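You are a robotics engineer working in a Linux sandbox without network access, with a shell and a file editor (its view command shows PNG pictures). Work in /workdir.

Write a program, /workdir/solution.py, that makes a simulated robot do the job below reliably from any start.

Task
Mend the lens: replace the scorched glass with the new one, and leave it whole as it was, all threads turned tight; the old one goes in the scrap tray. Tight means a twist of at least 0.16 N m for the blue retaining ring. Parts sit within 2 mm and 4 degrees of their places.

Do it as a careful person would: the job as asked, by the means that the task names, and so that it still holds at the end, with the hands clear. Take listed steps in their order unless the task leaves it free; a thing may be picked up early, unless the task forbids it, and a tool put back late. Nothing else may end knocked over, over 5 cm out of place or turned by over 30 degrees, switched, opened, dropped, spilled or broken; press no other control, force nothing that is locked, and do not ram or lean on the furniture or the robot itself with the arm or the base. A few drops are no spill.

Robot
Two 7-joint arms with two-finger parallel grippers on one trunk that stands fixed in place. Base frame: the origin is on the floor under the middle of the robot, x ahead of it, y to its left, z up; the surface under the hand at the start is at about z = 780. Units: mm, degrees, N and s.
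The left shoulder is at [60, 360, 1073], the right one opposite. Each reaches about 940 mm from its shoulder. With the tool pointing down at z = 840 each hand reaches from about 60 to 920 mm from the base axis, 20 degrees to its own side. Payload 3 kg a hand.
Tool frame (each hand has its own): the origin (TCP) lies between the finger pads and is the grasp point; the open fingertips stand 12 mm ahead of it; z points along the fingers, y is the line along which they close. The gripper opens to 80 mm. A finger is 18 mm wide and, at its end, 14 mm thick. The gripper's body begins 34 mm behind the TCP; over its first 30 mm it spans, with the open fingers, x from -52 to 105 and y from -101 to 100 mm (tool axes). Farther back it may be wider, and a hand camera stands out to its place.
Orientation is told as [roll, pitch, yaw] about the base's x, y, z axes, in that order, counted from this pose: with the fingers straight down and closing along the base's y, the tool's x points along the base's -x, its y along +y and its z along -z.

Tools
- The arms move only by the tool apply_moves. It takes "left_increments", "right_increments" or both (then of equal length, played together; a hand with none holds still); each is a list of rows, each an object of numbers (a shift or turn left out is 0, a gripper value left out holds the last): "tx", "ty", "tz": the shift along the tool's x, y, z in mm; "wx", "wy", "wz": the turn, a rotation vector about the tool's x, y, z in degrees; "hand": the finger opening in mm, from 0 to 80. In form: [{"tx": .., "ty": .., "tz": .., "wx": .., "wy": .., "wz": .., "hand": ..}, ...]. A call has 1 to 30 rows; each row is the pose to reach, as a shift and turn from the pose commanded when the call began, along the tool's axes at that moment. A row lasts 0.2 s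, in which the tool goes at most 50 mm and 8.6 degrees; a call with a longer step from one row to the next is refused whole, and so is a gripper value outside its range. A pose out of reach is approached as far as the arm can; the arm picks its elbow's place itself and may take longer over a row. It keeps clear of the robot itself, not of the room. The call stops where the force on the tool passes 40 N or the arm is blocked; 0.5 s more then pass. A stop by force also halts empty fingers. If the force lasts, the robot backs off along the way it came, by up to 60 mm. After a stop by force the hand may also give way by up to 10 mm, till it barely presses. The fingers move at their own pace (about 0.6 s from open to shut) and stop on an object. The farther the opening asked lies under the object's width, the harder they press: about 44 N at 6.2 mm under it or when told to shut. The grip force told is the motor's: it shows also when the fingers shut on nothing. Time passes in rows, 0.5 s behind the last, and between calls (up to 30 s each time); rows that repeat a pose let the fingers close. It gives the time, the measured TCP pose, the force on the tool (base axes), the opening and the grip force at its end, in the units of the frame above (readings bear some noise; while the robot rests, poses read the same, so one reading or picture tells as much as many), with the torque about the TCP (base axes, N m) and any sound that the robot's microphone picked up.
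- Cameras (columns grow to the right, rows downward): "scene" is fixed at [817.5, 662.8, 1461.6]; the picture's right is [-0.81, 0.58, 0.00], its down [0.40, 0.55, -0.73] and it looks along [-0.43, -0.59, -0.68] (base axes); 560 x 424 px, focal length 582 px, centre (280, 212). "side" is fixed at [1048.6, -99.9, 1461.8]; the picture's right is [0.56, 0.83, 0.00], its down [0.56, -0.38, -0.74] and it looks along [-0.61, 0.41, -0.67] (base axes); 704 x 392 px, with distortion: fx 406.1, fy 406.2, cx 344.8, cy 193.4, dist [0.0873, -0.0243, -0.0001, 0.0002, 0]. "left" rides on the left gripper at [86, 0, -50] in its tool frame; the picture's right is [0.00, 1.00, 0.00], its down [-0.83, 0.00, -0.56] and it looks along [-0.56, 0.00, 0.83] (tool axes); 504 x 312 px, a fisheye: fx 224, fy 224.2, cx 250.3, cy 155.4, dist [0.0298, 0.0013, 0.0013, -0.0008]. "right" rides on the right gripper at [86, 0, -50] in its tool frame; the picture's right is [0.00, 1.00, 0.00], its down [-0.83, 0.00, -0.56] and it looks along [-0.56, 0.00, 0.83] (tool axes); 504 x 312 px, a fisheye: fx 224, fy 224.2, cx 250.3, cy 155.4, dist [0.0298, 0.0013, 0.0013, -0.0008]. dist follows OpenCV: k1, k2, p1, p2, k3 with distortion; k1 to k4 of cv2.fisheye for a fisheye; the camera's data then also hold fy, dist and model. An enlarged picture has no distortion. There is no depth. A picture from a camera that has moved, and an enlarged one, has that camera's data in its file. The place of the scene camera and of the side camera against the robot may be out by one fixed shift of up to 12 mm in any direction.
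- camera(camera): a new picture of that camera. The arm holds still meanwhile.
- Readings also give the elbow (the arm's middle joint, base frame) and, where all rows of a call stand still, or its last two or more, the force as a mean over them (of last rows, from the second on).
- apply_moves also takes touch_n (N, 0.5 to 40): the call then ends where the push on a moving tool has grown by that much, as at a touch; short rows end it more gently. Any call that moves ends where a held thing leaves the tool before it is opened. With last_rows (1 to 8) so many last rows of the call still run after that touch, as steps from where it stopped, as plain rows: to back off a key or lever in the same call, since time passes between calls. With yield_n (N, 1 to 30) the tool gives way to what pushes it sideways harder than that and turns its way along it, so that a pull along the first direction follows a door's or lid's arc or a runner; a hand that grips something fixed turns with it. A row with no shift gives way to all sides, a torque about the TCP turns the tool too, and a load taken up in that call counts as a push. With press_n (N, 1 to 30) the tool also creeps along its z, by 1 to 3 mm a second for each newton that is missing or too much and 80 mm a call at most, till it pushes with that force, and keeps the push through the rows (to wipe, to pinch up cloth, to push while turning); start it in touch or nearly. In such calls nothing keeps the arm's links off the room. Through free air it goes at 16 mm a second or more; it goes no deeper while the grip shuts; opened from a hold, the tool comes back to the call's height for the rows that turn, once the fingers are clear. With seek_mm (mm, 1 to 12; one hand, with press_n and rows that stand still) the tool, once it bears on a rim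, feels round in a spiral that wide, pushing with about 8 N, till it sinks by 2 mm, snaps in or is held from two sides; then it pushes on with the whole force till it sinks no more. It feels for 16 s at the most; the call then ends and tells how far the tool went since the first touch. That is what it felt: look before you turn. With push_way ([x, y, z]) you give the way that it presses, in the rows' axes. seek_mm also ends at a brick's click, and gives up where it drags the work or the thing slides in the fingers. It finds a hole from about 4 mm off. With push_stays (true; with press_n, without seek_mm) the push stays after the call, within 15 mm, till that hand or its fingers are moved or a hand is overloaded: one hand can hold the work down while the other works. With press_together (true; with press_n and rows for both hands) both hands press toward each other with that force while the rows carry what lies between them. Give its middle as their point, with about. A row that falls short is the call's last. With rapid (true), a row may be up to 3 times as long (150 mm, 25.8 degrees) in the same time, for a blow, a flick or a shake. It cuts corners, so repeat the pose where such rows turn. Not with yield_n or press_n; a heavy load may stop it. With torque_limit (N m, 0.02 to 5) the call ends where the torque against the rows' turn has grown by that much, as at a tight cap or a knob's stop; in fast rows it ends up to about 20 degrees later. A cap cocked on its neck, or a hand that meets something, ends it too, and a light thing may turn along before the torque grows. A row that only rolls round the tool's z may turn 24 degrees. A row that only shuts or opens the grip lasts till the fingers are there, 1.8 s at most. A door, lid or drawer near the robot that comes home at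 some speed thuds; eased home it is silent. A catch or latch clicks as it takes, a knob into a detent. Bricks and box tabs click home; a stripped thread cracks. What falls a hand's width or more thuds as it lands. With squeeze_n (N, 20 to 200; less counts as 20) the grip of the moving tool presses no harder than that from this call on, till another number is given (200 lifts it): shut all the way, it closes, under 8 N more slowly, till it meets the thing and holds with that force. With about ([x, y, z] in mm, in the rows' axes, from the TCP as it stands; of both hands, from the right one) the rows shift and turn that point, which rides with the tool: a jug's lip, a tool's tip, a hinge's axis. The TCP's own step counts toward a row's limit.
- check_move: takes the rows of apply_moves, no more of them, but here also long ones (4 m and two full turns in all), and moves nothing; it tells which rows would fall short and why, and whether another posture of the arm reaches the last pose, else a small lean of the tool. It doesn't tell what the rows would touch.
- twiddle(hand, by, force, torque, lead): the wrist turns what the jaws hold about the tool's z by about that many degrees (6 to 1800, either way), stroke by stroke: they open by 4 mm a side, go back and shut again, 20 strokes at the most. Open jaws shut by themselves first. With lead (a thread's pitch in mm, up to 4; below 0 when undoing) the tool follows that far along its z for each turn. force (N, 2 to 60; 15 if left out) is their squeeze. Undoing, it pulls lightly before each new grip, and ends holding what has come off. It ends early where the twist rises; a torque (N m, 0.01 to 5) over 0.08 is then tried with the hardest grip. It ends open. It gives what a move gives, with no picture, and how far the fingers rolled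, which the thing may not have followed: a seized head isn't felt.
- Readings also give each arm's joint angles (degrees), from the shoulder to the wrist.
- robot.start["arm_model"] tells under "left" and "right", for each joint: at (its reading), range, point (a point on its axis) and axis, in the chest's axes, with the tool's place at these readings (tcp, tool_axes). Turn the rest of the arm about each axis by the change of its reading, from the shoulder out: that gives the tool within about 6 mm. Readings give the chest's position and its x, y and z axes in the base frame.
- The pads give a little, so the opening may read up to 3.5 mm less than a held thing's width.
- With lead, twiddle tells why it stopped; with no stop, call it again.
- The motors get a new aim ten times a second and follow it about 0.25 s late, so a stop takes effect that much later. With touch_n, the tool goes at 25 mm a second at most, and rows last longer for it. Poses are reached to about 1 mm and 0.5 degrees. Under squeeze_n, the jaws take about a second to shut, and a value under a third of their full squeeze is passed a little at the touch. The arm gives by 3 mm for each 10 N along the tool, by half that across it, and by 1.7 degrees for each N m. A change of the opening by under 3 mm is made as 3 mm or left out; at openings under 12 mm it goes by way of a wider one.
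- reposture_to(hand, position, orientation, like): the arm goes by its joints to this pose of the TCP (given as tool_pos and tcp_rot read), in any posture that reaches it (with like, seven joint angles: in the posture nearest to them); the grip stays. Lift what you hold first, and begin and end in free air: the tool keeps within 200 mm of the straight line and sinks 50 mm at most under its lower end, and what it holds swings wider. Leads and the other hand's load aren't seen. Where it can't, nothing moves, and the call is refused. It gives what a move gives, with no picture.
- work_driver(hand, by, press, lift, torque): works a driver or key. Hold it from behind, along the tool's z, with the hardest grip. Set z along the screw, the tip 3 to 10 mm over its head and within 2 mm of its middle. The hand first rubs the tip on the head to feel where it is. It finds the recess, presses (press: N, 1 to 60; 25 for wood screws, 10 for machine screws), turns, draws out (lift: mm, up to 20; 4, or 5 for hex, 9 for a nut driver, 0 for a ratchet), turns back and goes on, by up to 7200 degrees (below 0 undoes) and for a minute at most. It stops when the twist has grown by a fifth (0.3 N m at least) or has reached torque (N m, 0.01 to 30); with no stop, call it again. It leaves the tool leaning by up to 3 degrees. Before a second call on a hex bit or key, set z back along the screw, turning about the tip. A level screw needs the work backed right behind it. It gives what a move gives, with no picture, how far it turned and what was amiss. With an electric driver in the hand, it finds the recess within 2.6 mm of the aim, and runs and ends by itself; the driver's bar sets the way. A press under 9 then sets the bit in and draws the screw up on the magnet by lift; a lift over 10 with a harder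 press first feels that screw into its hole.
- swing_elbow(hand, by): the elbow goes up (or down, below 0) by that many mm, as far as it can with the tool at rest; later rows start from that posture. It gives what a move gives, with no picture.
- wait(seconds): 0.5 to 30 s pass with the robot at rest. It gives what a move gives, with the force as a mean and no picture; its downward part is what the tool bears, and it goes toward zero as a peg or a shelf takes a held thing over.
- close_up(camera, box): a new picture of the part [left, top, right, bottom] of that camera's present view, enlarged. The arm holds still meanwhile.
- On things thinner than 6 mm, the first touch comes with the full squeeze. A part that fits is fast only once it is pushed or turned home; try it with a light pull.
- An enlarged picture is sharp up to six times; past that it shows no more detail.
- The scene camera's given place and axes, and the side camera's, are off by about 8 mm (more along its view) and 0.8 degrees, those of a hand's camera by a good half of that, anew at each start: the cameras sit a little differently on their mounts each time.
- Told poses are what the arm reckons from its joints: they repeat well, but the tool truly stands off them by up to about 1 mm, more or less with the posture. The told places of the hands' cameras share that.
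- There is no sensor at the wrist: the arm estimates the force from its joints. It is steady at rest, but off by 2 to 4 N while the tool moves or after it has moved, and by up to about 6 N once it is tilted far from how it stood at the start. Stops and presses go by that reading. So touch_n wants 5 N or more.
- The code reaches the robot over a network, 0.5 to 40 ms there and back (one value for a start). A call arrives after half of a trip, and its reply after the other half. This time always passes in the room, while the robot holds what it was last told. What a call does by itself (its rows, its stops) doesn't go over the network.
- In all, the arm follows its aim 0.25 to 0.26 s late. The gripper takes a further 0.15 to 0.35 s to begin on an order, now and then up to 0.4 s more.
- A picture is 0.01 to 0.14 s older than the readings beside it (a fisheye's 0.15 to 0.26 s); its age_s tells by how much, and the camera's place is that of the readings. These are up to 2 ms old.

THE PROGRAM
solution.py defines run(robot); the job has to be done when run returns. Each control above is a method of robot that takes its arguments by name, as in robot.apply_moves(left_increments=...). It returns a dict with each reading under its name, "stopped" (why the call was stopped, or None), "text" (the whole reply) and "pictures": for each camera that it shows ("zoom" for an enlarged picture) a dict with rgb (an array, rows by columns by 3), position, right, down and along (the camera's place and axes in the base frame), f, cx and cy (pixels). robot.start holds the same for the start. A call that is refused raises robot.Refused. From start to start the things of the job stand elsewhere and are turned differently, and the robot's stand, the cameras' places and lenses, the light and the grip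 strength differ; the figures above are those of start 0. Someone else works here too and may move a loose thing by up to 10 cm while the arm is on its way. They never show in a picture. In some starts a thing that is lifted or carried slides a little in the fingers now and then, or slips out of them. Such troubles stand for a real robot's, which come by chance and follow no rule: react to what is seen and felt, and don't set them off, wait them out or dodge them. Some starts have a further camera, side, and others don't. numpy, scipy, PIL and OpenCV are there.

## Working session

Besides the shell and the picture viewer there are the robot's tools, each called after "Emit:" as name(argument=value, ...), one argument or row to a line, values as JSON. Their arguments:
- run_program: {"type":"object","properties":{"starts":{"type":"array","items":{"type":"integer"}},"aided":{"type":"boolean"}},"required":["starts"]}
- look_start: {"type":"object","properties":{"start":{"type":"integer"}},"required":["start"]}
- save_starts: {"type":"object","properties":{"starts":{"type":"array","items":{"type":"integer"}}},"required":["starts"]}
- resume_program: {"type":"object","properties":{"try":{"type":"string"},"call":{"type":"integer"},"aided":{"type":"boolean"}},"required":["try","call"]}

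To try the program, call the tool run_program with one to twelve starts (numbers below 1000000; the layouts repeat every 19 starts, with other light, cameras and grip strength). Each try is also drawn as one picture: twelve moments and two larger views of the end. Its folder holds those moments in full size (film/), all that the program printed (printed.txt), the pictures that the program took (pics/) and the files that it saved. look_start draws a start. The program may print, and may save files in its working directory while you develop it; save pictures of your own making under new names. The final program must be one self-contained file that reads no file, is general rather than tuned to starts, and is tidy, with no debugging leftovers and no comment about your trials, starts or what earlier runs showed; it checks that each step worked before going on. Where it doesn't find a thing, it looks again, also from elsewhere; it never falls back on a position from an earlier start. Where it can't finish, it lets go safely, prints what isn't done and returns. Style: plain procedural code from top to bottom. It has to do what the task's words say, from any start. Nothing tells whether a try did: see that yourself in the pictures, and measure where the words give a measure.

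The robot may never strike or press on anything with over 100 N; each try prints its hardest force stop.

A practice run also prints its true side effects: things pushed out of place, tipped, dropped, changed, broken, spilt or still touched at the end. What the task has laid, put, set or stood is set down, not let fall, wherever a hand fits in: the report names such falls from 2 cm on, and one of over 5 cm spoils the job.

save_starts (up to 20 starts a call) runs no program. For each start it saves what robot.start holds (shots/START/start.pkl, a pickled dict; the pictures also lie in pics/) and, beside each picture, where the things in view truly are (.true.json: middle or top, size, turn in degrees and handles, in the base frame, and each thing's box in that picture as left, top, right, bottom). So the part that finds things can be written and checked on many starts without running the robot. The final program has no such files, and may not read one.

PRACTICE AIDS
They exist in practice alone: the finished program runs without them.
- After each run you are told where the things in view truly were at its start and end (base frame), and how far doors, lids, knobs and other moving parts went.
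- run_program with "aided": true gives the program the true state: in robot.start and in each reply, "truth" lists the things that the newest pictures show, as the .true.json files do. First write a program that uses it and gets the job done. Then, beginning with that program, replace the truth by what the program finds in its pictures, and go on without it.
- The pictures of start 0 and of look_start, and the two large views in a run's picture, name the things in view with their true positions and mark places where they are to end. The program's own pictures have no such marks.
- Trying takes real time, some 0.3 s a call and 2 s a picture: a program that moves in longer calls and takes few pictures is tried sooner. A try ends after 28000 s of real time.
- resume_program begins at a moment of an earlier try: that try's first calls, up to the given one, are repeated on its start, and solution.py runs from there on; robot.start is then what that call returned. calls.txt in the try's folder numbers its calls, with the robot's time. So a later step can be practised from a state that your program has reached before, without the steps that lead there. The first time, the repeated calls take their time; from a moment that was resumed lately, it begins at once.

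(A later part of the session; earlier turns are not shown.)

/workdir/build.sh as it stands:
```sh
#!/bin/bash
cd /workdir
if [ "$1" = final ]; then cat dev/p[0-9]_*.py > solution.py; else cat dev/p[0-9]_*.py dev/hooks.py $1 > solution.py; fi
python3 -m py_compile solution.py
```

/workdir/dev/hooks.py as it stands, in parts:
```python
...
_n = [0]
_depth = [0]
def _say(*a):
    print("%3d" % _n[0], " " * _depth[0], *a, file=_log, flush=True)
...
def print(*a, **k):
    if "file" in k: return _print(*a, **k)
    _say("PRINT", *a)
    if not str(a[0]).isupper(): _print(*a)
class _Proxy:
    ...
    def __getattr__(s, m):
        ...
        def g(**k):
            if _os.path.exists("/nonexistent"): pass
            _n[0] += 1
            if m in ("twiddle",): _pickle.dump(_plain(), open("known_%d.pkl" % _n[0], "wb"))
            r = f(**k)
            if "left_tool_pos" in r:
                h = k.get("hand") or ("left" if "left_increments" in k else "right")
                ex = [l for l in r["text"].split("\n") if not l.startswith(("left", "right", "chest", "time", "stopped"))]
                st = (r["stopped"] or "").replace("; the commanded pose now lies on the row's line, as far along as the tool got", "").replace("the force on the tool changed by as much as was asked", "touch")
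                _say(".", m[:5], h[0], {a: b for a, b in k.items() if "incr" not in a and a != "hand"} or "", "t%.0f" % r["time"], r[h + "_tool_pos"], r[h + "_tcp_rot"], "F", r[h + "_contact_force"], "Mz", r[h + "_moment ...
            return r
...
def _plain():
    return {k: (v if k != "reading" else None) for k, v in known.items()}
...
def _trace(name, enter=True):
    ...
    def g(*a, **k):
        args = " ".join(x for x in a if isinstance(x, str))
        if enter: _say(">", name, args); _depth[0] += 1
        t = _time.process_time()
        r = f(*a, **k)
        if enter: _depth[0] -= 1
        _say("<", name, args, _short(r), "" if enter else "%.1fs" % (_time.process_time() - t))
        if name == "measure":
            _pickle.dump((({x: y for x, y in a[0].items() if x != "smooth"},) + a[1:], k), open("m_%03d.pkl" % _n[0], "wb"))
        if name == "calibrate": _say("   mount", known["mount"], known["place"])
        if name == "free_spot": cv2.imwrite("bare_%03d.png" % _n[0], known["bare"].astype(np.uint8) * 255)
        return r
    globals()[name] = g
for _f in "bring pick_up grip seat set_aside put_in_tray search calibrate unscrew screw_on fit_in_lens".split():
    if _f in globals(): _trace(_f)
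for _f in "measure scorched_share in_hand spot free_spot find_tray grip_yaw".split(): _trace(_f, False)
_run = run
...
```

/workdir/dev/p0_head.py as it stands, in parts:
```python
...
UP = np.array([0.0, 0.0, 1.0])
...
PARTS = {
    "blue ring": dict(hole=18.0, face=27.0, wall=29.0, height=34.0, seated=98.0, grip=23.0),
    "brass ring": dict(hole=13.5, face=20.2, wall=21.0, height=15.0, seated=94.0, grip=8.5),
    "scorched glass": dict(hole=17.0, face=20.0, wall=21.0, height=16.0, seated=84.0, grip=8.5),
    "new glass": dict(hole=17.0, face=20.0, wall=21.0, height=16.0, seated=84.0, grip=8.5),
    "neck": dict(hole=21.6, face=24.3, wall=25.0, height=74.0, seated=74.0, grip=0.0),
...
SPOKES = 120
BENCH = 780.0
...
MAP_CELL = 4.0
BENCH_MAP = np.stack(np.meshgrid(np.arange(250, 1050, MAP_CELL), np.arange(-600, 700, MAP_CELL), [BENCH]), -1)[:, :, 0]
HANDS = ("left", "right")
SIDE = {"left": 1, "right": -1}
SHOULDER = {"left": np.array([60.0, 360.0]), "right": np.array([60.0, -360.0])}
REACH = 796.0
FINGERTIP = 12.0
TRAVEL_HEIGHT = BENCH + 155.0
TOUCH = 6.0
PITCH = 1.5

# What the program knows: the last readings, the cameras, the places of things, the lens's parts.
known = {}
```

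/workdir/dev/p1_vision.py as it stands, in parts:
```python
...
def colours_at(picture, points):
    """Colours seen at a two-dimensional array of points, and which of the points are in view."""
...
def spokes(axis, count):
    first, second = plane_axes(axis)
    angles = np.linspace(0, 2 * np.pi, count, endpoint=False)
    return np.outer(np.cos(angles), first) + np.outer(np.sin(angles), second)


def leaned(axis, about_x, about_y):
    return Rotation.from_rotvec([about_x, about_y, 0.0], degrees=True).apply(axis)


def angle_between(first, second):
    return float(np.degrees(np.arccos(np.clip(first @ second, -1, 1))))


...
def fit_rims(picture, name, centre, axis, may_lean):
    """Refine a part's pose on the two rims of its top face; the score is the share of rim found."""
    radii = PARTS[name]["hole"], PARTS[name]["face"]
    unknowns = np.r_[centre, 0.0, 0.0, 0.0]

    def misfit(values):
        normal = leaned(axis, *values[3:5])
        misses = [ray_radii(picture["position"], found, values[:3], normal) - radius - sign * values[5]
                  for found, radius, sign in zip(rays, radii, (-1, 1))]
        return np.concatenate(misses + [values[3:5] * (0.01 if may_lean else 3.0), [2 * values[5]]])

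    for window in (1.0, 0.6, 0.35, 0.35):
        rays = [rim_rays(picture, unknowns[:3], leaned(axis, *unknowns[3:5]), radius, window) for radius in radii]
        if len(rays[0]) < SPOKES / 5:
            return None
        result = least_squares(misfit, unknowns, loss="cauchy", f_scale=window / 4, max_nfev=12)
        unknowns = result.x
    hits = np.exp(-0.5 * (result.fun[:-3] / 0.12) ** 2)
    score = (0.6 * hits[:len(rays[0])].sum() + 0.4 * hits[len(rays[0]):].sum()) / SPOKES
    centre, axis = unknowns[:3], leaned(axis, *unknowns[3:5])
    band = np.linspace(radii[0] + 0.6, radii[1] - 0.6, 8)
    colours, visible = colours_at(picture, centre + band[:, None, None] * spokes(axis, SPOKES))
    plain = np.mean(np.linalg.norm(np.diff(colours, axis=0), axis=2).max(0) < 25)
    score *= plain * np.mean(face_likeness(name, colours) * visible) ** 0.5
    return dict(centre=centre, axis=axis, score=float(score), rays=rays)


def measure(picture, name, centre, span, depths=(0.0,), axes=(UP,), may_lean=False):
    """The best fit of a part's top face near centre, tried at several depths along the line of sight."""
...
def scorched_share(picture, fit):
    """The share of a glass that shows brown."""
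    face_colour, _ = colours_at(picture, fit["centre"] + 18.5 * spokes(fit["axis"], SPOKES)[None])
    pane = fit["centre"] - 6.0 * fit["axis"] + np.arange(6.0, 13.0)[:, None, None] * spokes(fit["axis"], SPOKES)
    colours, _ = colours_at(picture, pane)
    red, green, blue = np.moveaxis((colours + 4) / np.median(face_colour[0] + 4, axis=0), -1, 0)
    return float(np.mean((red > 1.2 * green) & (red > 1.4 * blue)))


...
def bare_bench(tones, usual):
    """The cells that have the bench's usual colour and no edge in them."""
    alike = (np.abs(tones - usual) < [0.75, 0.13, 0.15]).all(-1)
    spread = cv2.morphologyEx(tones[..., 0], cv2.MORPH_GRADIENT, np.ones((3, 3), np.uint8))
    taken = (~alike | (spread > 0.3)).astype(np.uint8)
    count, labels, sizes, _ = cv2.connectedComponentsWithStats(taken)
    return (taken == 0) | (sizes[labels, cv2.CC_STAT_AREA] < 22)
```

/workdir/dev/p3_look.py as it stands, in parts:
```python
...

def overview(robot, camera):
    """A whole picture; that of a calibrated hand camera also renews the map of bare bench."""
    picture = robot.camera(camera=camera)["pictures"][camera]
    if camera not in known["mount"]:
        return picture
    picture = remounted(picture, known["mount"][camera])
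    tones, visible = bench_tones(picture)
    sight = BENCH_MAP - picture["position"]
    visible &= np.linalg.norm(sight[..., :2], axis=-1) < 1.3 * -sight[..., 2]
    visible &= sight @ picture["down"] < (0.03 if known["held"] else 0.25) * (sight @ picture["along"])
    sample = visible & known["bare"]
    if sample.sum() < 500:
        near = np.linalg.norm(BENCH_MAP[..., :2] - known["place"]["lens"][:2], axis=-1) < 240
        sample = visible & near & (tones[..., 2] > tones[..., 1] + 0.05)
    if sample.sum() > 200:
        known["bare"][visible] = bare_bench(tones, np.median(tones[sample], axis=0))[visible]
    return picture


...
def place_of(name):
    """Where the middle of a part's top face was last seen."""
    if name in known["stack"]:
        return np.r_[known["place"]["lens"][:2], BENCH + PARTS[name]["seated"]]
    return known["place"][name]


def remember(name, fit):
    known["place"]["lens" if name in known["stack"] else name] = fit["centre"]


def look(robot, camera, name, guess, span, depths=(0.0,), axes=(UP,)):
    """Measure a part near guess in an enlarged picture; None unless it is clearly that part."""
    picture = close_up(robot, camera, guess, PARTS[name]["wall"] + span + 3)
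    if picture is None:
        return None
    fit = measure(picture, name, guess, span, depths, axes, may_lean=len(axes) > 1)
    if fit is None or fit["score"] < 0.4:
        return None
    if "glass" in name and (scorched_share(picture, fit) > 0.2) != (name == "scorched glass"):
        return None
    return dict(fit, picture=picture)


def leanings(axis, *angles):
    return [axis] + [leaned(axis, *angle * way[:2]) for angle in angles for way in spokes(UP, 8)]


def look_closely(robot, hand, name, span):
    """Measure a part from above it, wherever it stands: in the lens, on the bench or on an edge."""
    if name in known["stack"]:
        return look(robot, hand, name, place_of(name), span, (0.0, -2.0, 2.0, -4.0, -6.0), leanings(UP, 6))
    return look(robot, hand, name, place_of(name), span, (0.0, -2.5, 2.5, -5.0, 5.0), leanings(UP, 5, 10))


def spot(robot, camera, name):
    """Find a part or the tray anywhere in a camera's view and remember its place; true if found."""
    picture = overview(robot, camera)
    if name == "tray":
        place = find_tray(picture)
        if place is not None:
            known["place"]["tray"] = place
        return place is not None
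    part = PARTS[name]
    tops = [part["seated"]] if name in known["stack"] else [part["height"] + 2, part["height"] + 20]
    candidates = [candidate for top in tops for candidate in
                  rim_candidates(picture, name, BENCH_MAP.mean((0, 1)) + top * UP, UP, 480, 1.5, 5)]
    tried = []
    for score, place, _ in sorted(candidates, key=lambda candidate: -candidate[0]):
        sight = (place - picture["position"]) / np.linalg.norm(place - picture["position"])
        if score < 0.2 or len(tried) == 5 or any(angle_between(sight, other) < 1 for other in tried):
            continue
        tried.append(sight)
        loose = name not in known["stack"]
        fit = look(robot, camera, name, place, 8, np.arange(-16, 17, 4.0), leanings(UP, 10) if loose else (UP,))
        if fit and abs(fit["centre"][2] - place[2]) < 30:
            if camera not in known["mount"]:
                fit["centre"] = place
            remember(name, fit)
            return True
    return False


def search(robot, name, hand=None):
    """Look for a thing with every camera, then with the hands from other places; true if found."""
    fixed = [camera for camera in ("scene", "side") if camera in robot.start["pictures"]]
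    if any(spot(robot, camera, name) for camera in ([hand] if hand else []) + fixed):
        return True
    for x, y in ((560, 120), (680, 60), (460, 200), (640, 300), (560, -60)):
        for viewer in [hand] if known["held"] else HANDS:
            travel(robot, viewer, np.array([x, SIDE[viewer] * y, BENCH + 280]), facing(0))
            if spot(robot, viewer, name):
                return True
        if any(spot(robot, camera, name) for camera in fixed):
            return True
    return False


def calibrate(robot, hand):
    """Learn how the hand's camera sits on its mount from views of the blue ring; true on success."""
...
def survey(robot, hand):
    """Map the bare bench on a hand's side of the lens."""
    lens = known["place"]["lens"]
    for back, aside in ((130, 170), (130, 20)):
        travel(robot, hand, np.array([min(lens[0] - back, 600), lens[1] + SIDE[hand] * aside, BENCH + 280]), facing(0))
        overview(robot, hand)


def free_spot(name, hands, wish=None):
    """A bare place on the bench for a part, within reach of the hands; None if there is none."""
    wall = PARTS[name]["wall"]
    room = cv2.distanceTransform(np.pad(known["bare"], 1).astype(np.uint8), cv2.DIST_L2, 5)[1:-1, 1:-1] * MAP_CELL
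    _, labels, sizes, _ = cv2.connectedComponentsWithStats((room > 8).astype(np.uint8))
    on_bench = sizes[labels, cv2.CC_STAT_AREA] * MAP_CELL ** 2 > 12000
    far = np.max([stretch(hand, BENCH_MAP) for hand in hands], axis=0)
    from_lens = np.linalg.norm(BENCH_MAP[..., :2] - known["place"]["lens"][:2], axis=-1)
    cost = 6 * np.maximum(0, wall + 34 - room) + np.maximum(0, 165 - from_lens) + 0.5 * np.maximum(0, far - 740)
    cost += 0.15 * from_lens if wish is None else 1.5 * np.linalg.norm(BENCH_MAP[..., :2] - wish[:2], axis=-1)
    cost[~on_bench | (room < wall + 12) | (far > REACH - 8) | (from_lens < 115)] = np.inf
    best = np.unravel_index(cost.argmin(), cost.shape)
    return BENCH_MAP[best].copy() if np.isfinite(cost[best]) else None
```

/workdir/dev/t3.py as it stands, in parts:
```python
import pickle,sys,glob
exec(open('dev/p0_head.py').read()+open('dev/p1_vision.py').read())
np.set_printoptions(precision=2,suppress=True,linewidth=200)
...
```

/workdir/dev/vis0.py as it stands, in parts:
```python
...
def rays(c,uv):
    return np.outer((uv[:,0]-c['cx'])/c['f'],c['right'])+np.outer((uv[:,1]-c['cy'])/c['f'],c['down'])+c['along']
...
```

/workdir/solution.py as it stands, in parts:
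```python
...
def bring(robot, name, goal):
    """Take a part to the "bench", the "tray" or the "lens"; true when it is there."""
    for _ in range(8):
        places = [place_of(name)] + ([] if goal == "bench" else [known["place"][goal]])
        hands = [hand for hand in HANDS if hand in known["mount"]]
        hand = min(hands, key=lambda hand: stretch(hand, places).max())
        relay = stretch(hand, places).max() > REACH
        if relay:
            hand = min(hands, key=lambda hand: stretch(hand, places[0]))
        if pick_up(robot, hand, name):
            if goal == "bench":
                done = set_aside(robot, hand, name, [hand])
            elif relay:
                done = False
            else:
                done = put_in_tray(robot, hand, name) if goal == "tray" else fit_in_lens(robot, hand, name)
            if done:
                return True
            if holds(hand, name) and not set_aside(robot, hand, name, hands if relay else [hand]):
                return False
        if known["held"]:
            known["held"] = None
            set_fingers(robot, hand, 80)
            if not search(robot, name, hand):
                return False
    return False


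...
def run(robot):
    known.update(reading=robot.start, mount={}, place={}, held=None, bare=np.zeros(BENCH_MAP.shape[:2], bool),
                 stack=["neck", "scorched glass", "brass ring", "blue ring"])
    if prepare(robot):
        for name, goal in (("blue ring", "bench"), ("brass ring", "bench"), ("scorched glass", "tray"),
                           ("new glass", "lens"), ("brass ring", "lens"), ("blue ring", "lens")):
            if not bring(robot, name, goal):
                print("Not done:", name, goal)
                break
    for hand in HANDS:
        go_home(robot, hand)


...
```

View /tmp/m.png

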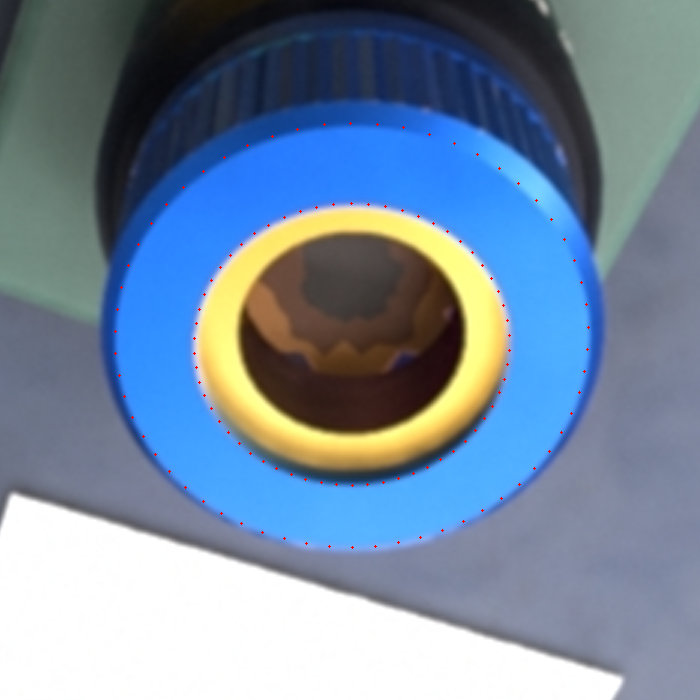

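```bash
cd /workdir && cp -r dev dev_v1 && python3 - <<'EOF'
import re
def sub(path, old, new):
    s=open(path).read()
    assert s.count(old)==1,(path,old,s.count(old))
    open(path,'w').write(s.replace(old,new))
p='dev/p1_vision.py'
sub(p,'''    hits = np.exp(-0.5 * (result.fun[:-3] / 0.12) ** 2)
    score = (0.6 * hits[:len(rays[0])].sum() + 0.4 * hits[len(rays[0]):].sum()) / SPOKES
    centre, axis = unknowns[:3], leaned(axis, *unknowns[3:5])
    band = np.linspace(radii[0] + 0.6, radii[1] - 0.6, 8)
''','''    centre, axis = unknowns[:3], leaned(axis, *unknowns[3:5])
    pixel = np.linalg.norm(centre - picture["position"]) / picture["f"]
    hits = np.exp(-0.5 * (result.fun[:-3] / np.clip(0.7 * pixel, 0.13, 0.25)) ** 2)
    score = (0.6 * hits[:len(rays[0])].sum() + 0.4 * hits[len(rays[0]):].sum()) / SPOKES
    margin = min(0.3 + 3 * pixel, 0.35 * (radii[1] - radii[0]))
    band = np.linspace(radii[0] + margin, radii[1] - margin, 8)
''')
EOF
cat > dev/t4.py <<'EOF'
import pickle,sys,glob
exec(open('dev/p0_head.py').read()+open('dev/p1_vision.py').read())
np.set_printoptions(precision=2,suppress=True,linewidth=200)
out={}
for f in sorted(glob.glob(sys.argv[1])):
    a,k=pickle.load(open(f,'rb'))
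    fit=measure(*a,**k)
    s="%.2f"%fit['score'] if fit else "-"
    if not fit or fit['score']<0.7: s+="(%s/%s)"%(f.split('/')[1],f[-7:-4])
    if fit and 'glass' in a[1]:
        pic=a[0]
        face,_=colours_at(pic, fit["centre"] + 18.5 * spokes(fit["axis"], SPOKES)[None])
        pane = fit["centre"] - 7.0 * fit["axis"] + np.arange(9.0, 15.0)[:, None, None] * spokes(fit["axis"], SPOKES)
        c,_=colours_at(pic,pane)
        r,g,b=np.moveaxis((c + 4) / np.median(face[0] + 4, axis=0), -1, 0)
        s+="[%.2f %.2f]"%(scorched_share(pic,fit),np.mean((r>1.1*g)&(r>1.25*b)))
    out.setdefault(a[1],[]).append(s)
for k,v in out.items(): print(k,' '.join(v))
EOF
time python3 dev/t4.py 'runs/00[78]*/m_*.pkl'
```

```text
blue ring 0.95 0.89 0.91 0.91 0.93 0.91 0.88 0.93 0.91 0.91 0.94 0.89 0.94 0.88 0.92 0.97 0.97 0.91 0.92 0.92 0.95 0.95 0.97 0.90 0.88 0.86 0.85 0.96 0.89 0.91 0.92 0.87 0.91 0.86 0.90 0.97 0.95 0.90 0.91 0.89 0.92 0.88 0.90 0.91 0.84 0.95 0.89 0.93 0.95 0.93 0.90 0.88 0.91 0.90 0.88 0.88 0.92 0.90 0.99 0.98 0.93 0.89 0.93 0.91 0.87 0.91 0.72 0.90 0.94 0.80 0.86 0.82 0.83 0.83 0.83 0.94 0.95 0.98 0.97 0.93 0.97 0.94 0.94 0.94 0.94 0.96 0.94 0.95 0.91 -(008_start6/065) -(008_start6/071) -(008_start6/075) -(008_start6/079) -(008_start6/098) 0.23(008_start6/102)
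new glass 0.94[0.00 0.00] 0.97[0.00 0.00] 0.97[0.00 0.00] 0.93[0.00 0.00] 0.93[0.00 0.00] 0.95[0.00 0.00] 0.92[0.00 0.00] 0.92[0.00 0.00] 0.95[0.00 0.00] 0.89[0.00 0.00] 0.96[0.00 0.00] 0.88[0.00 0.00] 0.79[0.00 0.00] 0.91[0.00 0.00] 0.91[0.00 0.00] 0.87[0.00 0.00] 0.99[0.00 0.00] 0.98[0.00 0.00] 0.94[0.00 0.00] 0.94[0.00 0.00] 0.96[0.00 0.00] 0.96[0.00 0.00] 0.95[0.00 0.00] 0.91[0.00 0.00] 0.85[0.00 0.00] 0.96[0.00 0.00] 0.91[0.00 0.00] 0.96[0.00 0.00] 0.95[0.00 0.00] 0.35(008_start6/004)[0.49 0.62] 0.97[0.00 0.00]
brass ring 0.91 0.98 0.90 0.88 0.97 0.93 0.89 0.83 0.93 0.92 0.87 0.92 0.96 0.76 0.98 0.71 0.75 0.93 0.88 0.87 0.90 0.94 0.88 0.80 0.91 0.98 0.92 0.89 0.89 0.97
scorched glass 0.91[0.90 0.92] 0.96[0.88 0.82] 0.96[0.79 0.66] 0.92[0.82 0.66] 0.84[0.90 0.92] 0.92[0.87 0.80] 0.94[0.78 0.64] 0.97[0.80 0.63] 0.94[0.31 0.88] 0.86[0.16 0.44] 0.93[0.32 0.90] 0.89[0.24 0.53] 0.96[0.20 0.36] 0.95[0.09 0.32]
neck 0.83 0.75 0.96
real	1m36.755s
user	1m32.382s
sys	0m3.167s
```

```bash
cd /workdir && python3 - <<'EOF'
def sub(path, old, new):
    s=open(path).read()
    assert s.count(old)==1,(path,old,s.count(old))
    open(path,'w').write(s.replace(old,new))
p='dev/p1_vision.py'
sub(p,'fit["centre"] - 6.0 * fit["axis"] + np.arange(6.0, 13.0)','fit["centre"] - 7.0 * fit["axis"] + np.arange(9.0, 15.0)')
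sub(p,'(red > 1.2 * green) & (red > 1.4 * blue)','(red > 1.1 * green) & (red > 1.25 * blue)')
sub(p,'[0.75, 0.13, 0.15]','[0.75, 0.11, 0.12]')
p='dev/p0_head.py'
sub(p,'''TOUCH = 6.0
PITCH = 1.5
''','''TOUCH = 6.0
SQUEEZE = 60.0
PITCH = 1.5
STROKE = 130.0
TIGHT = 0.28
''')
EOF
cat > dev/p2_motion.py <<'EOF'


# ---------------------------------------------------------------- moving the arms

def facing(yaw, axis=UP):
    """Tool axes for a yaw about the vertical, with the fingers pointing against axis."""
    lean = Rotation.align_vectors([axis], [UP])[0]
    return (lean * Rotation.from_euler("z", yaw, degrees=True)).as_matrix() @ np.diag([-1.0, 1.0, -1.0])


def tool_pose(hand, reading=None):
    reading = reading or known["reading"]
    turn = Rotation.from_euler("xyz", reading[hand + "_tcp_rot"], degrees=True)
    return np.array(reading[hand + "_tool_pos"], float), turn.as_matrix() @ facing(0)


def stretch(hand, place):
    return np.linalg.norm(np.asarray(place)[..., :2] - SHOULDER[hand], axis=-1)


def bearing_of(hand, place):
    x, y = place[:2] - SHOULDER[hand]
    return float(np.degrees(np.arctan2(y, x)))


def yaw_of(hand, place, axes):
    """The tool's yaw, counted without a jump through the range of the wrist."""
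    bearing = bearing_of(hand, place)
    yaw = np.degrees(np.arctan2(-axes[1, 0], -axes[0, 0]))
    return bearing + SIDE[hand] * ((SIDE[hand] * (yaw - bearing) + 225) % 360 - 225)


def rows_to(hand, position, axes, step, turn_step=8.0):
    here, present = tool_pose(hand)
    shift = present.T @ (position - here)
    turn = Rotation.from_matrix(present.T @ axes).as_rotvec(degrees=True)
    count = int(np.clip(np.ceil(max(np.linalg.norm(shift) / step, np.linalg.norm(turn) / turn_step)), 1, 28))
    return [dict(zip(("tx", "ty", "tz", "wx", "wy", "wz"), (np.r_[shift, turn] * row / count).tolist()))
            for row in range(1, count + 1)]


def play(robot, hand, rows, **options):
    """Run rows on one hand; true if nothing stopped them."""
    known["reading"] = robot.apply_moves(**{hand + "_increments": rows}, **options)
    return not known["reading"]["stopped"]


def move(robot, hand, position, axes=None, step=30.0, turn_step=8.0, rest=0, **options):
    """One straight move to a pose in the base frame; true if nothing stopped it."""
    rows = rows_to(hand, position, tool_pose(hand)[1] if axes is None else axes, step, turn_step)
    return play(robot, hand, rows + rows[-1:] * rest, **options)


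def can_reach(robot, hand, position, axes):
    reply = robot.check_move(**{hand + "_increments": rows_to(hand, position, axes, 40)})
    return "every row is in reach" in reply["text"]


def set_fingers(robot, hand, opening):
    play(robot, hand, [{"hand": float(opening)}] * 3, squeeze_n=SQUEEZE)


def clear_height():
    """How high the tool has to be for the fingers, and what they hold, to pass over the lens."""
    if not known["held"]:
        return TRAVEL_HEIGHT
    part = PARTS[known["held"]]
    return place_of(known["stack"][-1])[2] + 12 + part["height"] + FINGERTIP - part["grip"]


def rise(robot, hand, step=15.0):
    position = tool_pose(hand)[0]
    return position[2] > clear_height() - 3 or move(robot, hand, np.r_[position[:2], clear_height()], step=step)


def glide(robot, hand, position, axes):
    """Go up, across above everything on the bench, and down to a pose; true on arrival."""
    here, present = tool_pose(hand)
    first, last = yaw_of(hand, here, present), yaw_of(hand, position, axes)
    step = 15 if known["held"] else 30
    if np.linalg.norm(position[:2] - here[:2]) > 20 or abs(last - first) > 20:
        if not rise(robot, hand):
            return False
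        start, end = tool_pose(hand)[0], np.r_[position[:2], max(position[2], clear_height())]
        legs = int(abs(last - first) // 120) + 1
        for leg in range(1, legs + 1):
            share = leg / legs
            turned = axes if leg == legs else facing(first + share * (last - first))
            if not move(robot, hand, start + share * (end - start), turned, step, rest=1):
                return False
        if position[2] >= clear_height():
            return np.linalg.norm(tool_pose(hand)[0] - position) < 6
    return move(robot, hand, position, axes, 15, rest=1) and np.linalg.norm(tool_pose(hand)[0] - position) < 6


def go_home(robot, hand):
    home = np.array([400.0, SIDE[hand] * 400.0, BENCH + 320.0])
    return np.linalg.norm(tool_pose(hand)[0] - home) < 10 or glide(robot, hand, home, facing(0))


def travel(robot, hand, position, axes):
    """Glide to a pose with the other hand out of the way."""
    go_home(robot, HANDS[hand == "left"])
    return glide(robot, hand, position, axes)


def feel_down(robot, hand, goal, axes, step, beyond=0.0):
    """Go along the fingers to goal, or that much beyond it, until a touch; how far short of goal it ended."""
    for _ in range(2):
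        free = move(robot, hand, goal + beyond * axes[:, 2], axes, step, touch_n=TOUCH)
        short = float((goal - tool_pose(hand)[0]) @ axes[:, 2])
        if free or short < 1.5 or (known["held"] and not holds(hand)):
            break
    return short


def grip_yaw(hand, place, opening):
    """The yaw that keeps the gripper's body off the lens and the fingers over bare bench."""
    crowded = cv2.GaussianBlur(1 - known["bare"].astype(np.float32), (0, 0), 1.5)
    along, across = np.meshgrid([-9.0, 0.0, 9.0], np.outer([-1, 1], opening / 2 + np.array([2, 9, 16])).ravel())
    fingers = np.column_stack([along.ravel(), across.ravel()])
    body = np.array([(x, y) for x in range(-50, 110, 20) for y in range(-100, 101, 20)])
    choices = []
    for wrist in range(-185, 100, 10):
        yaw = bearing_of(hand, place) + SIDE[hand] * wrist
        flat = facing(yaw)[:2, :2]
        x, y = flat.T @ (known["place"]["lens"] - place)[:2]
        room = np.hypot(max(-52 - x, x - 105, 0), max(abs(y) - 101, 0)) - 35
        cost = 3 * max(0, 25 - room) + abs(wrist) / 20
        for outline, weight in ((fingers, 40), (body, 15)):
            cells = np.rint((place[:2] + outline @ flat.T - BENCH_MAP[0, 0, :2]) / MAP_CELL).astype(int)
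            column, row = np.clip(cells, 0, np.array(crowded.shape[::-1]) - 1).T
            cost += weight * crowded[row, column].mean()
        choices.append((cost, yaw))
    return min(choices)[1]
EOF
python3 - <<'EOF'
def sub(path, old, new):
    s=open(path).read()
    assert s.count(old)==1,(path,old,s.count(old))
    open(path,'w').write(s.replace(old,new))
p='/workdir/dev/p3_look.py'
sub(p,'''    sample = visible & known["bare"]
    if sample.sum() < 500:
        near = np.linalg.norm(BENCH_MAP[..., :2] - known["place"]["lens"][:2], axis=-1) < 240
        sample = visible & near & (tones[..., 2] > tones[..., 1] + 0.05)
''','''    sample = visible & (bench_room() > 0)
    if sample.sum() < 500:
        sample = visible & (from_lens() < 200) & (tones[..., 2] > tones[..., 1] + 0.05)
''')
sub(p,'''def overview(robot, camera):''','''def from_lens():
    return np.linalg.norm(BENCH_MAP[..., :2] - known["place"]["lens"][:2], axis=-1)


def bench_room():
    """For each cell of the bare bench that adjoins the lens, how far the nearest thing or edge is."""
    room = cv2.distanceTransform(np.pad(known["bare"], 1).astype(np.uint8), cv2.DIST_L2, 5)[1:-1, 1:-1] * MAP_CELL
    count, labels = cv2.connectedComponents((room > 6).astype(np.uint8))
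    adjoining = np.bincount(labels[from_lens() < 130], minlength=count) > 100
    return room * (adjoining[labels] & (labels > 0))


def overview(robot, camera):''')
sub(p,'''    if fit is None or fit["score"] < 0.4:
        return None
    if "glass" in name and (scorched_share(picture, fit) > 0.2) != (name == "scorched glass"):
        return None
    return dict(fit, picture=picture)''','''    return dict(fit, picture=picture) if fit and fit["score"] > 0.48 else None''')
sub(p,'''    tops = [part["seated"]] if name in known["stack"] else [part["height"] + 2, part["height"] + 20]
''','''    loose = name not in known["stack"]
    tops = [part["height"] + 2, part["height"] + 20, part["seated"] + 4] if loose else [part["seated"]]
''')
sub(p,'''        loose = name not in known["stack"]
        fit = look(robot, camera, name, place, 8, np.arange(-16, 17, 4.0), leanings(UP, 10) if loose else (UP,))
        if fit and abs(fit["centre"][2] - place[2]) < 30:
            if camera not in known["mount"]:
                fit["centre"] = place
            remember(name, fit)
            return True
''','''        fit = look(robot, camera, name, place, 8, np.arange(-16, 17, 4.0), leanings(UP, 10) if loose else (UP,))
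        if not fit or abs(fit["centre"][2] - place[2]) > 30:
            continue
        if "glass" not in name or (scorched_share(fit["picture"], fit) > 0.1) == (name == "scorched glass"):
            remember(name, fit if camera in known["mount"] else dict(centre=place))
            return True
''')
sub(p,'''    for x, y in ((560, 120), (680, 60), (460, 200), (640, 300), (560, -60)):
        for viewer in [hand] if known["held"] else HANDS:
''','''    if known["held"]:
        return False
    for x, y in ((560, 120), (680, 60), (460, 200), (640, 300), (560, -60)):
        for viewer in HANDS:
''')
s=open(p).read()
s=s[:s.index('def free_spot(')]+'''def free_spot(name, hands):
    """The best bare place on the bench for a part within reach of the hands, after its cost; None if there is none."""
    wall, room, distance = PARTS[name]["wall"], bench_room(), from_lens()
    far = np.max([stretch(hand, BENCH_MAP) for hand in hands], axis=0)
    cost = 6 * np.maximum(0, wall + 34 - room) + np.maximum(0, 160 - distance) + 0.3 * distance
    cost += 0.5 * np.maximum(0, far - 740)
    cost[(room < wall + 6) | (far > REACH - 8) | (distance < 110)] = np.inf
    best = np.unravel_index(cost.argmin(), cost.shape)
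    return cost[best], BENCH_MAP[best].copy()


def mark_taken(place, radius):
    known["bare"][np.linalg.norm(BENCH_MAP[..., :2] - place[:2], axis=-1) < radius] = False
'''
s=s.replace('"""The best bare place on the bench for a part within reach of the hands, after its cost; None if there is none."""','"""The cost of the best bare place for a part that the hands reach (infinite without one), and the place."""')
open(p,'w').write(s)
EOF
cat > dev/p4_work.py <<'EOF'


# ---------------------------------------------------------------- handling parts

def holds(hand):
    """Whether the fingers press on something as wide as the part that they should hold."""
    gap, force = known["reading"][hand + "_finger_gap"], known["reading"][hand + "_gripper_force"]
    return bool(known["held"]) and abs(gap - (2 * PARTS[known["held"]]["wall"] - 1.3)) < 3 and force > 8


def in_hand(robot, hand, name):
    """The middle and the axis of the held part's top face in the tool's frame, or None."""
    position, axes = tool_pose(hand)
    guess = position + axes[:, 2] * (FINGERTIP - PARTS[name]["grip"])
    fit = look(robot, hand, name, guess, 8, (0.0, 1.5, -1.5, 3.0, -3.0, 4.5, 6.0), leanings(-axes[:, 2], 5, 10))
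    return fit and (axes.T @ (fit["centre"] - position), axes.T @ fit["axis"])


def carrying_pose(hold, yaw, top):
    """The tool pose that puts a held part upright with the middle of its top face at top."""
    centre, axis = hold
    axes = facing(yaw)
    if angle_between(axes @ axis, UP) > 0.7:
        axes = Rotation.align_vectors([UP], [axes @ axis])[0].as_matrix() @ axes
    return top - axes @ centre, axes


def let_go(robot, hand, name, clearance=8.0):
    """Open the fingers and draw the hand straight back."""
    set_fingers(robot, hand, min(80, 2 * (PARTS[name]["wall"] + clearance)))
    known["held"] = None
    position, axes = tool_pose(hand)
    move(robot, hand, position - 45 * axes[:, 2], step=12, rest=1)


def hover(robot, hand, name, height):
    """Go over a part and measure it, finding it anew if it is gone; the fit and the yaw, or None."""
    for _ in range(4):
        place = place_of(name)
        if stretch(hand, place) > REACH + 12:
            return None
        if name in known["stack"]:
            yaw = bearing_of(hand, place)
        else:
            yaw = grip_yaw(hand, place, 2 * PARTS[name]["wall"] + 16)
        if known["held"]:
            travel(robot, hand, np.r_[place[:2], clear_height()], facing(yaw))
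            if not holds(hand):
                return None
        travel(robot, hand, place + height * UP, facing(yaw))
        if known["held"] and not holds(hand):
            return None
        fit = look_closely(robot, hand, name, 22)
        if fit:
            remember(name, fit)
            if np.linalg.norm(fit["centre"][:2] - place[:2]) < 10:
                return fit, yaw
        elif not search(robot, name, hand):
            return None
    return None


def grip(robot, hand, name):
    """Close the fingers on a part's wall, squarely and to the right depth; true if it is held."""
    part = PARTS[name]
    found = hover(robot, hand, name, 85)
    if not found:
        return False
    fit, yaw = found
    if name not in known["stack"]:
        overview(robot, hand)
        yaw = grip_yaw(hand, fit["centre"], 2 * part["wall"] + 16)
        travel(robot, hand, fit["centre"] + 85 * UP, facing(yaw))
    set_fingers(robot, hand, min(80, 2 * part["wall"] + 18))
    axis = fit["axis"] if angle_between(fit["axis"], UP) > 2 else UP
    axes = facing(yaw, axis)
    if axis is not UP and not can_reach(robot, hand, fit["centre"], axes):
        axis, axes = UP, facing(yaw)
    if feel_down(robot, hand, fit["centre"] + 28 * axis, axes, 5) > 3:
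        return False
    fit = look(robot, hand, name, fit["centre"], 8, (0.0, -1.5, 1.5), leanings(fit["axis"], 4))
    if not fit:
        return False
    remember(name, fit)
    move(robot, hand, fit["centre"] + (FINGERTIP + 5) * axis, axes, 8, touch_n=TOUCH)
    if feel_down(robot, hand, fit["centre"] + (FINGERTIP - part["grip"]) * axis, axes, 3) > 2:
        return False
    set_fingers(robot, hand, 0)
    known["held"] = name
    hold = holds(hand) and in_hand(robot, hand, name)
    if not hold or np.linalg.norm(hold[0][:2]) > 2.5:
        let_go(robot, hand, name)
        return False
    return True


def regrip(robot, hand, position, yaw):
    """Open the fingers, turn the hand round the blue ring and close them again; true if it is held."""
    set_fingers(robot, hand, 74)
    if not move(robot, hand, position, facing(yaw), rest=1):
        return False
    set_fingers(robot, hand, 0)
    return holds(hand)


def unscrew(robot, hand):
    """Turn the gripped blue ring, stroke by stroke, until a light pull lifts it; true if it is then held."""
    position = tool_pose(hand)[0]
    bearing = bearing_of(hand, position)
    for _ in range(20):
        position = position + PITCH * STROKE / 360 * UP
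        if not move(robot, hand, position, facing(bearing + STROKE / 2), rest=1):
            return False
        if move(robot, hand, position + 8 * UP, step=1, rest=1, touch_n=8):
            return holds(hand) and known["reading"][hand + "_contact_force"][2] > -10
        if not regrip(robot, hand, position, bearing - STROKE / 2):
            return False
    return False


def twist_of(robot, hand):
    """Twist the blue ring a little further and let it go; the torque that the hand loses by that."""
    play(robot, hand, [{"wz": 1.5}, {"wz": 3.0}, {"wz": 3.0}])
    twisting = known["reading"][hand + "_moment"][2]
    set_fingers(robot, hand, 74)
    return twisting - known["reading"][hand + "_moment"][2]


def screw_on(robot, hand):
    """Turn the blue ring on, stroke by stroke, until it is tight; true if it is."""
    position = np.r_[known["place"]["lens"][:2], tool_pose(hand)[0][2]]
    bearing = bearing_of(hand, position)
    for stroke in range(24):
        end = (position if stroke else tool_pose(hand)[0]) - 1.0 * UP
        if not move(robot, hand, end, facing(bearing - STROKE / 2), turn_step=5, torque_limit=0.32):
            if not holds(hand):
                return False
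            if twist_of(robot, hand) > TIGHT:
                return True
        if not regrip(robot, hand, position, bearing + STROKE / 2):
            return False
    return False


def pick_up(robot, hand, name):
    """Take a part off the lens or off the bench and lift it clear; true if it is held."""
    if not grip(robot, hand, name):
        rise(robot, hand)
        return False
    if name == "blue ring" and name in known["stack"] and not unscrew(robot, hand):
        let_go(robot, hand, name, 11)
        return False
    if name in known["stack"]:
        known["place"][name] = place_of(name)
        known["stack"].remove(name)
    position, axes = tool_pose(hand)
    move(robot, hand, position - 20 * axes[:, 2], step=5)
    return holds(hand)


def stand_on(robot, hand, name, floor):
    """Carry the held part over a level floor, lower it until it stands, and let go; true if it did."""
    yaw = grip_yaw(hand, floor, 2 * PARTS[name]["wall"] + 14)
    if not (travel(robot, hand, np.r_[floor[:2], clear_height()], facing(yaw)) and holds(hand)):
        return False
    top = floor + PARTS[name]["height"] * UP
    hold = in_hand(robot, hand, name) or (np.array([0, 0, FINGERTIP - PARTS[name]["grip"]]), -UP)
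    goal, axes = carrying_pose(hold, yaw, top)
    if angle_between(hold[1], -UP) > 3 and not can_reach(robot, hand, goal, axes):
        goal, axes = carrying_pose((hold[0], -UP), yaw, top)
    stood = feel_down(robot, hand, goal + 10 * UP, axes, 5) < 3 and holds(hand)
    if not (stood and -5 < feel_down(robot, hand, goal, axes, 2, beyond=8) < 7 and holds(hand)):
        rise(robot, hand)
        return False
    known["place"][name] = tool_pose(hand)[0] + axes @ hold[0]
    mark_taken(floor, PARTS[name]["wall"])
    let_go(robot, hand, name, 5.5)
    return True


def set_aside(robot, hand, name, hands):
    """Stand the held part on bare bench where the given hands reach it; true if it stands there."""
    for _ in range(5):
        cost, place = free_spot(name, hands)
        if np.isinf(cost) or not holds(hand):
            return False
        if stand_on(robot, hand, name, place):
            return True
        if holds(hand):
            overview(robot, hand)
            mark_taken(place, 15)
    return False


def seat(robot, hand, name):
    """Lower the held part into or onto the top of the lens; true once it is down, still in the fingers."""
    below = known["stack"][-1]
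    lead_in = PARTS[below]["seated"] - (PARTS[name]["seated"] - PARTS[name]["height"])
    allowed = 6.0 if name == "blue ring" else 1.5
    for _ in range(4):
        found = holds(hand) and hover(robot, hand, below, 92 if name == "blue ring" else 76)
        hold = found and in_hand(robot, hand, name)
        if not hold or angle_between(hold[1], -UP) > 4:
            return False
        fit, yaw = found
        goal, axes = carrying_pose(hold, yaw, np.r_[fit["centre"][:2], BENCH + PARTS[name]["seated"]])
        if feel_down(robot, hand, goal + (lead_in + 4) * UP, axes, 5) < 2 and holds(hand):
            short = feel_down(robot, hand, goal, axes, 1.5, beyond=4)
            if short > allowed and holds(hand):
                play(robot, hand, [{}] * 3, press_n=8, seek_mm=3)
                short = float(tool_pose(hand)[0][2] - goal[2])
            if -3 < short < allowed and holds(hand):
                return True
        rise(robot, hand, 8)
    return False
EOF
cat > dev/p5_main.py <<'EOF'


# ---------------------------------------------------------------- the job

def fit_in_lens(robot, hand, name):
    """Put the held part on top of the lens, and see that it sits level, centred and fully down."""
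    if not seat(robot, hand, name):
        return False
    middle = known["place"]["lens"]
    tight = name != "blue ring" or screw_on(robot, hand)
    let_go(robot, hand, name, 11)
    known["stack"].append(name)
    found = hover(robot, hand, name, 50)
    if not (tight and found):
        return False
    x, y, z = found[0]["centre"] - np.r_[middle[:2], BENCH + PARTS[name]["seated"]]
    centred = name == "blue ring" or np.hypot(x, y) < 3
    return centred and abs(z) < 2 and angle_between(found[0]["axis"], UP) < 2.5


def view_tray(robot, hand):
    """Look at the tray from above, finding it anew if it is gone; true if it was seen from there."""
    for _ in range(3):
        place = known["place"]["tray"].copy()
        place[:2] += (SHOULDER[hand] - place[:2]) * max(0, 1 - (REACH - 25) / stretch(hand, place))
        travel(robot, hand, place + 190 * UP, facing(bearing_of(hand, place)))
        if spot(robot, hand, "tray"):
            return True
        if not search(robot, "tray", hand):
            return False
    return False


def put_in_tray(robot, hand, name):
    """Stand the held part in the middle of the tray, and see that it lies there."""
    if not (stand_on(robot, hand, name, known["place"]["tray"]) and view_tray(robot, hand)):
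        return False
    fit = look_closely(robot, hand, name, 22)
    if not (fit or search(robot, name, hand)):
        return False
    offset = (fit["centre"] if fit else place_of(name)) - known["place"]["tray"]
    return np.linalg.norm(offset[:2]) < 36 and offset[2] < PARTS[name]["height"] + 6


def choose_hand(name, goal):
    """The hand that takes the part next, and the hands that must reach it if it is to be set aside."""
    hands, source = list(known["mount"]), place_of(name)
    nearest = min(hands, key=lambda hand: stretch(hand, source))
    if goal == "bench":
        able = [hand for hand in hands if stretch(hand, source) < REACH] or [nearest]
        hand = min(able, key=lambda hand: free_spot(name, [hand])[0] + max(0, stretch(hand, source) - 700))
        return hand, [hand]
    ends = [source, known["place"][goal]]
    hand = min(hands, key=lambda hand: stretch(hand, ends).max())
    if stretch(hand, ends).max() < REACH or nearest == min(hands, key=lambda hand: stretch(hand, ends[1])):
        return hand, []
    return nearest, hands


def bring(robot, name, goal):
    """Take a part to the "bench", the "tray" or the "lens"; true when it is there."""
    for _ in range(10):
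        hand, users = choose_hand(name, goal)
        if users:
            survey(robot, hand)
        elif goal == "tray" and not view_tray(robot, hand):
            return False
        hand, users = choose_hand(name, goal)
        if pick_up(robot, hand, name):
            if users:
                done = set_aside(robot, hand, name, users) and goal == "bench"
            else:
                done = put_in_tray(robot, hand, name) if goal == "tray" else fit_in_lens(robot, hand, name)
            if done:
                return True
            if holds(hand) and not set_aside(robot, hand, name, [hand]) and holds(hand):
                return False
        if known["held"]:
            known["held"] = None
            rise(robot, hand)
            set_fingers(robot, hand, 80)
            if not search(robot, name, hand):
                return False
    return False


def prepare(robot):
    """Find the things of the job, calibrate the hands' cameras and map the bench; true on success."""
    if not all(search(robot, name) for name in ("blue ring", "new glass", "tray")):
        return False
    for hand in sorted(HANDS, key=lambda hand: -stretch(hand, known["place"]["lens"])):
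        for _ in range(3):
            if calibrate(robot, hand):
                survey(robot, hand)
                break
            if not search(robot, "blue ring", hand):
                return False
    return bool(known["mount"])


def run(robot):
    known.update(reading=robot.start, mount={}, place={}, held=None, bare=np.zeros(BENCH_MAP.shape[:2], bool),
                 stack=["neck", "scorched glass", "brass ring", "blue ring"])
    if prepare(robot):
        for name, goal in (("blue ring", "bench"), ("brass ring", "bench"), ("scorched glass", "tray"),
                           ("new glass", "lens"), ("brass ring", "lens"), ("blue ring", "lens")):
            if not bring(robot, name, goal):
                print("Not done:", name, goal)
                break
    for hand in HANDS:
        go_home(robot, hand)
EOF
python3 - <<'EOF'
def sub(path, old, new):
    s=open(path).read()
    assert s.count(old)==1,(path,old,s.count(old))
    open(path,'w').write(s.replace(old,new))
p='/workdir/dev/hooks.py'
sub(p,'''            if _os.path.exists("/nonexistent"): pass
''','')
sub(p,'''            if m in ("twiddle",): _pickle.dump(_plain(), open("known_%d.pkl" % _n[0], "wb"))
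''','')
sub(p,'''{a: b for a, b in k.items() if "incr" not in a and a != "hand"} or ""''','''{a: b for a, b in k.items() if "incr" not in a and a not in ("hand", "squeeze_n")} or ""''')
sub(p,'''if not l.startswith(("left", "right", "chest", "time", "stopped"))]''','''if not l.startswith(("left", "right", "chest", "time", "stopped"))]
                if "heard" in r["text"] or "left the tool" in r["text"]: _say("EVENT", ex, r["stopped"])''')
sub(p,'''        if enter: _say(">", name, args); _depth[0] += 1
''','''        if enter: _say(">", name, args); _depth[0] += 1
        if name in ("pick_up", "screw_on", "search"): _pickle.dump(_plain(), open("known_%d.pkl" % _n[0], "wb"))
''')
sub(p,'''"bring pick_up grip seat set_aside put_in_tray search calibrate unscrew screw_on fit_in_lens"''','''"bring pick_up grip seat set_aside stand_on put_in_tray search calibrate unscrew screw_on fit_in_lens"''')
sub(p,'''"measure scorched_share in_hand spot free_spot find_tray grip_yaw"''','''"measure scorched_share in_hand spot free_spot find_tray choose_hand twist_of feel_down can_reach"''')
EOF
./build.sh && python3 -m pyflakes solution.py 2>&1 | head; cat > rep.sh <<'EOF'
#!/bin/bash
# compact report of unusual things in a run's log
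for d in "$@"; do echo "== $d"; grep -v '\. apply' $d/log.txt | grep 'False\|None\|EVENT\|PRINT\|twist_of' | grep -v 'spot scene\|spot side\|find_tray' | cut -c1-170 | head -${N:-14}; done
EOF
chmod +x rep.sh
```

```text
python3.13: No module named pyflakes
```

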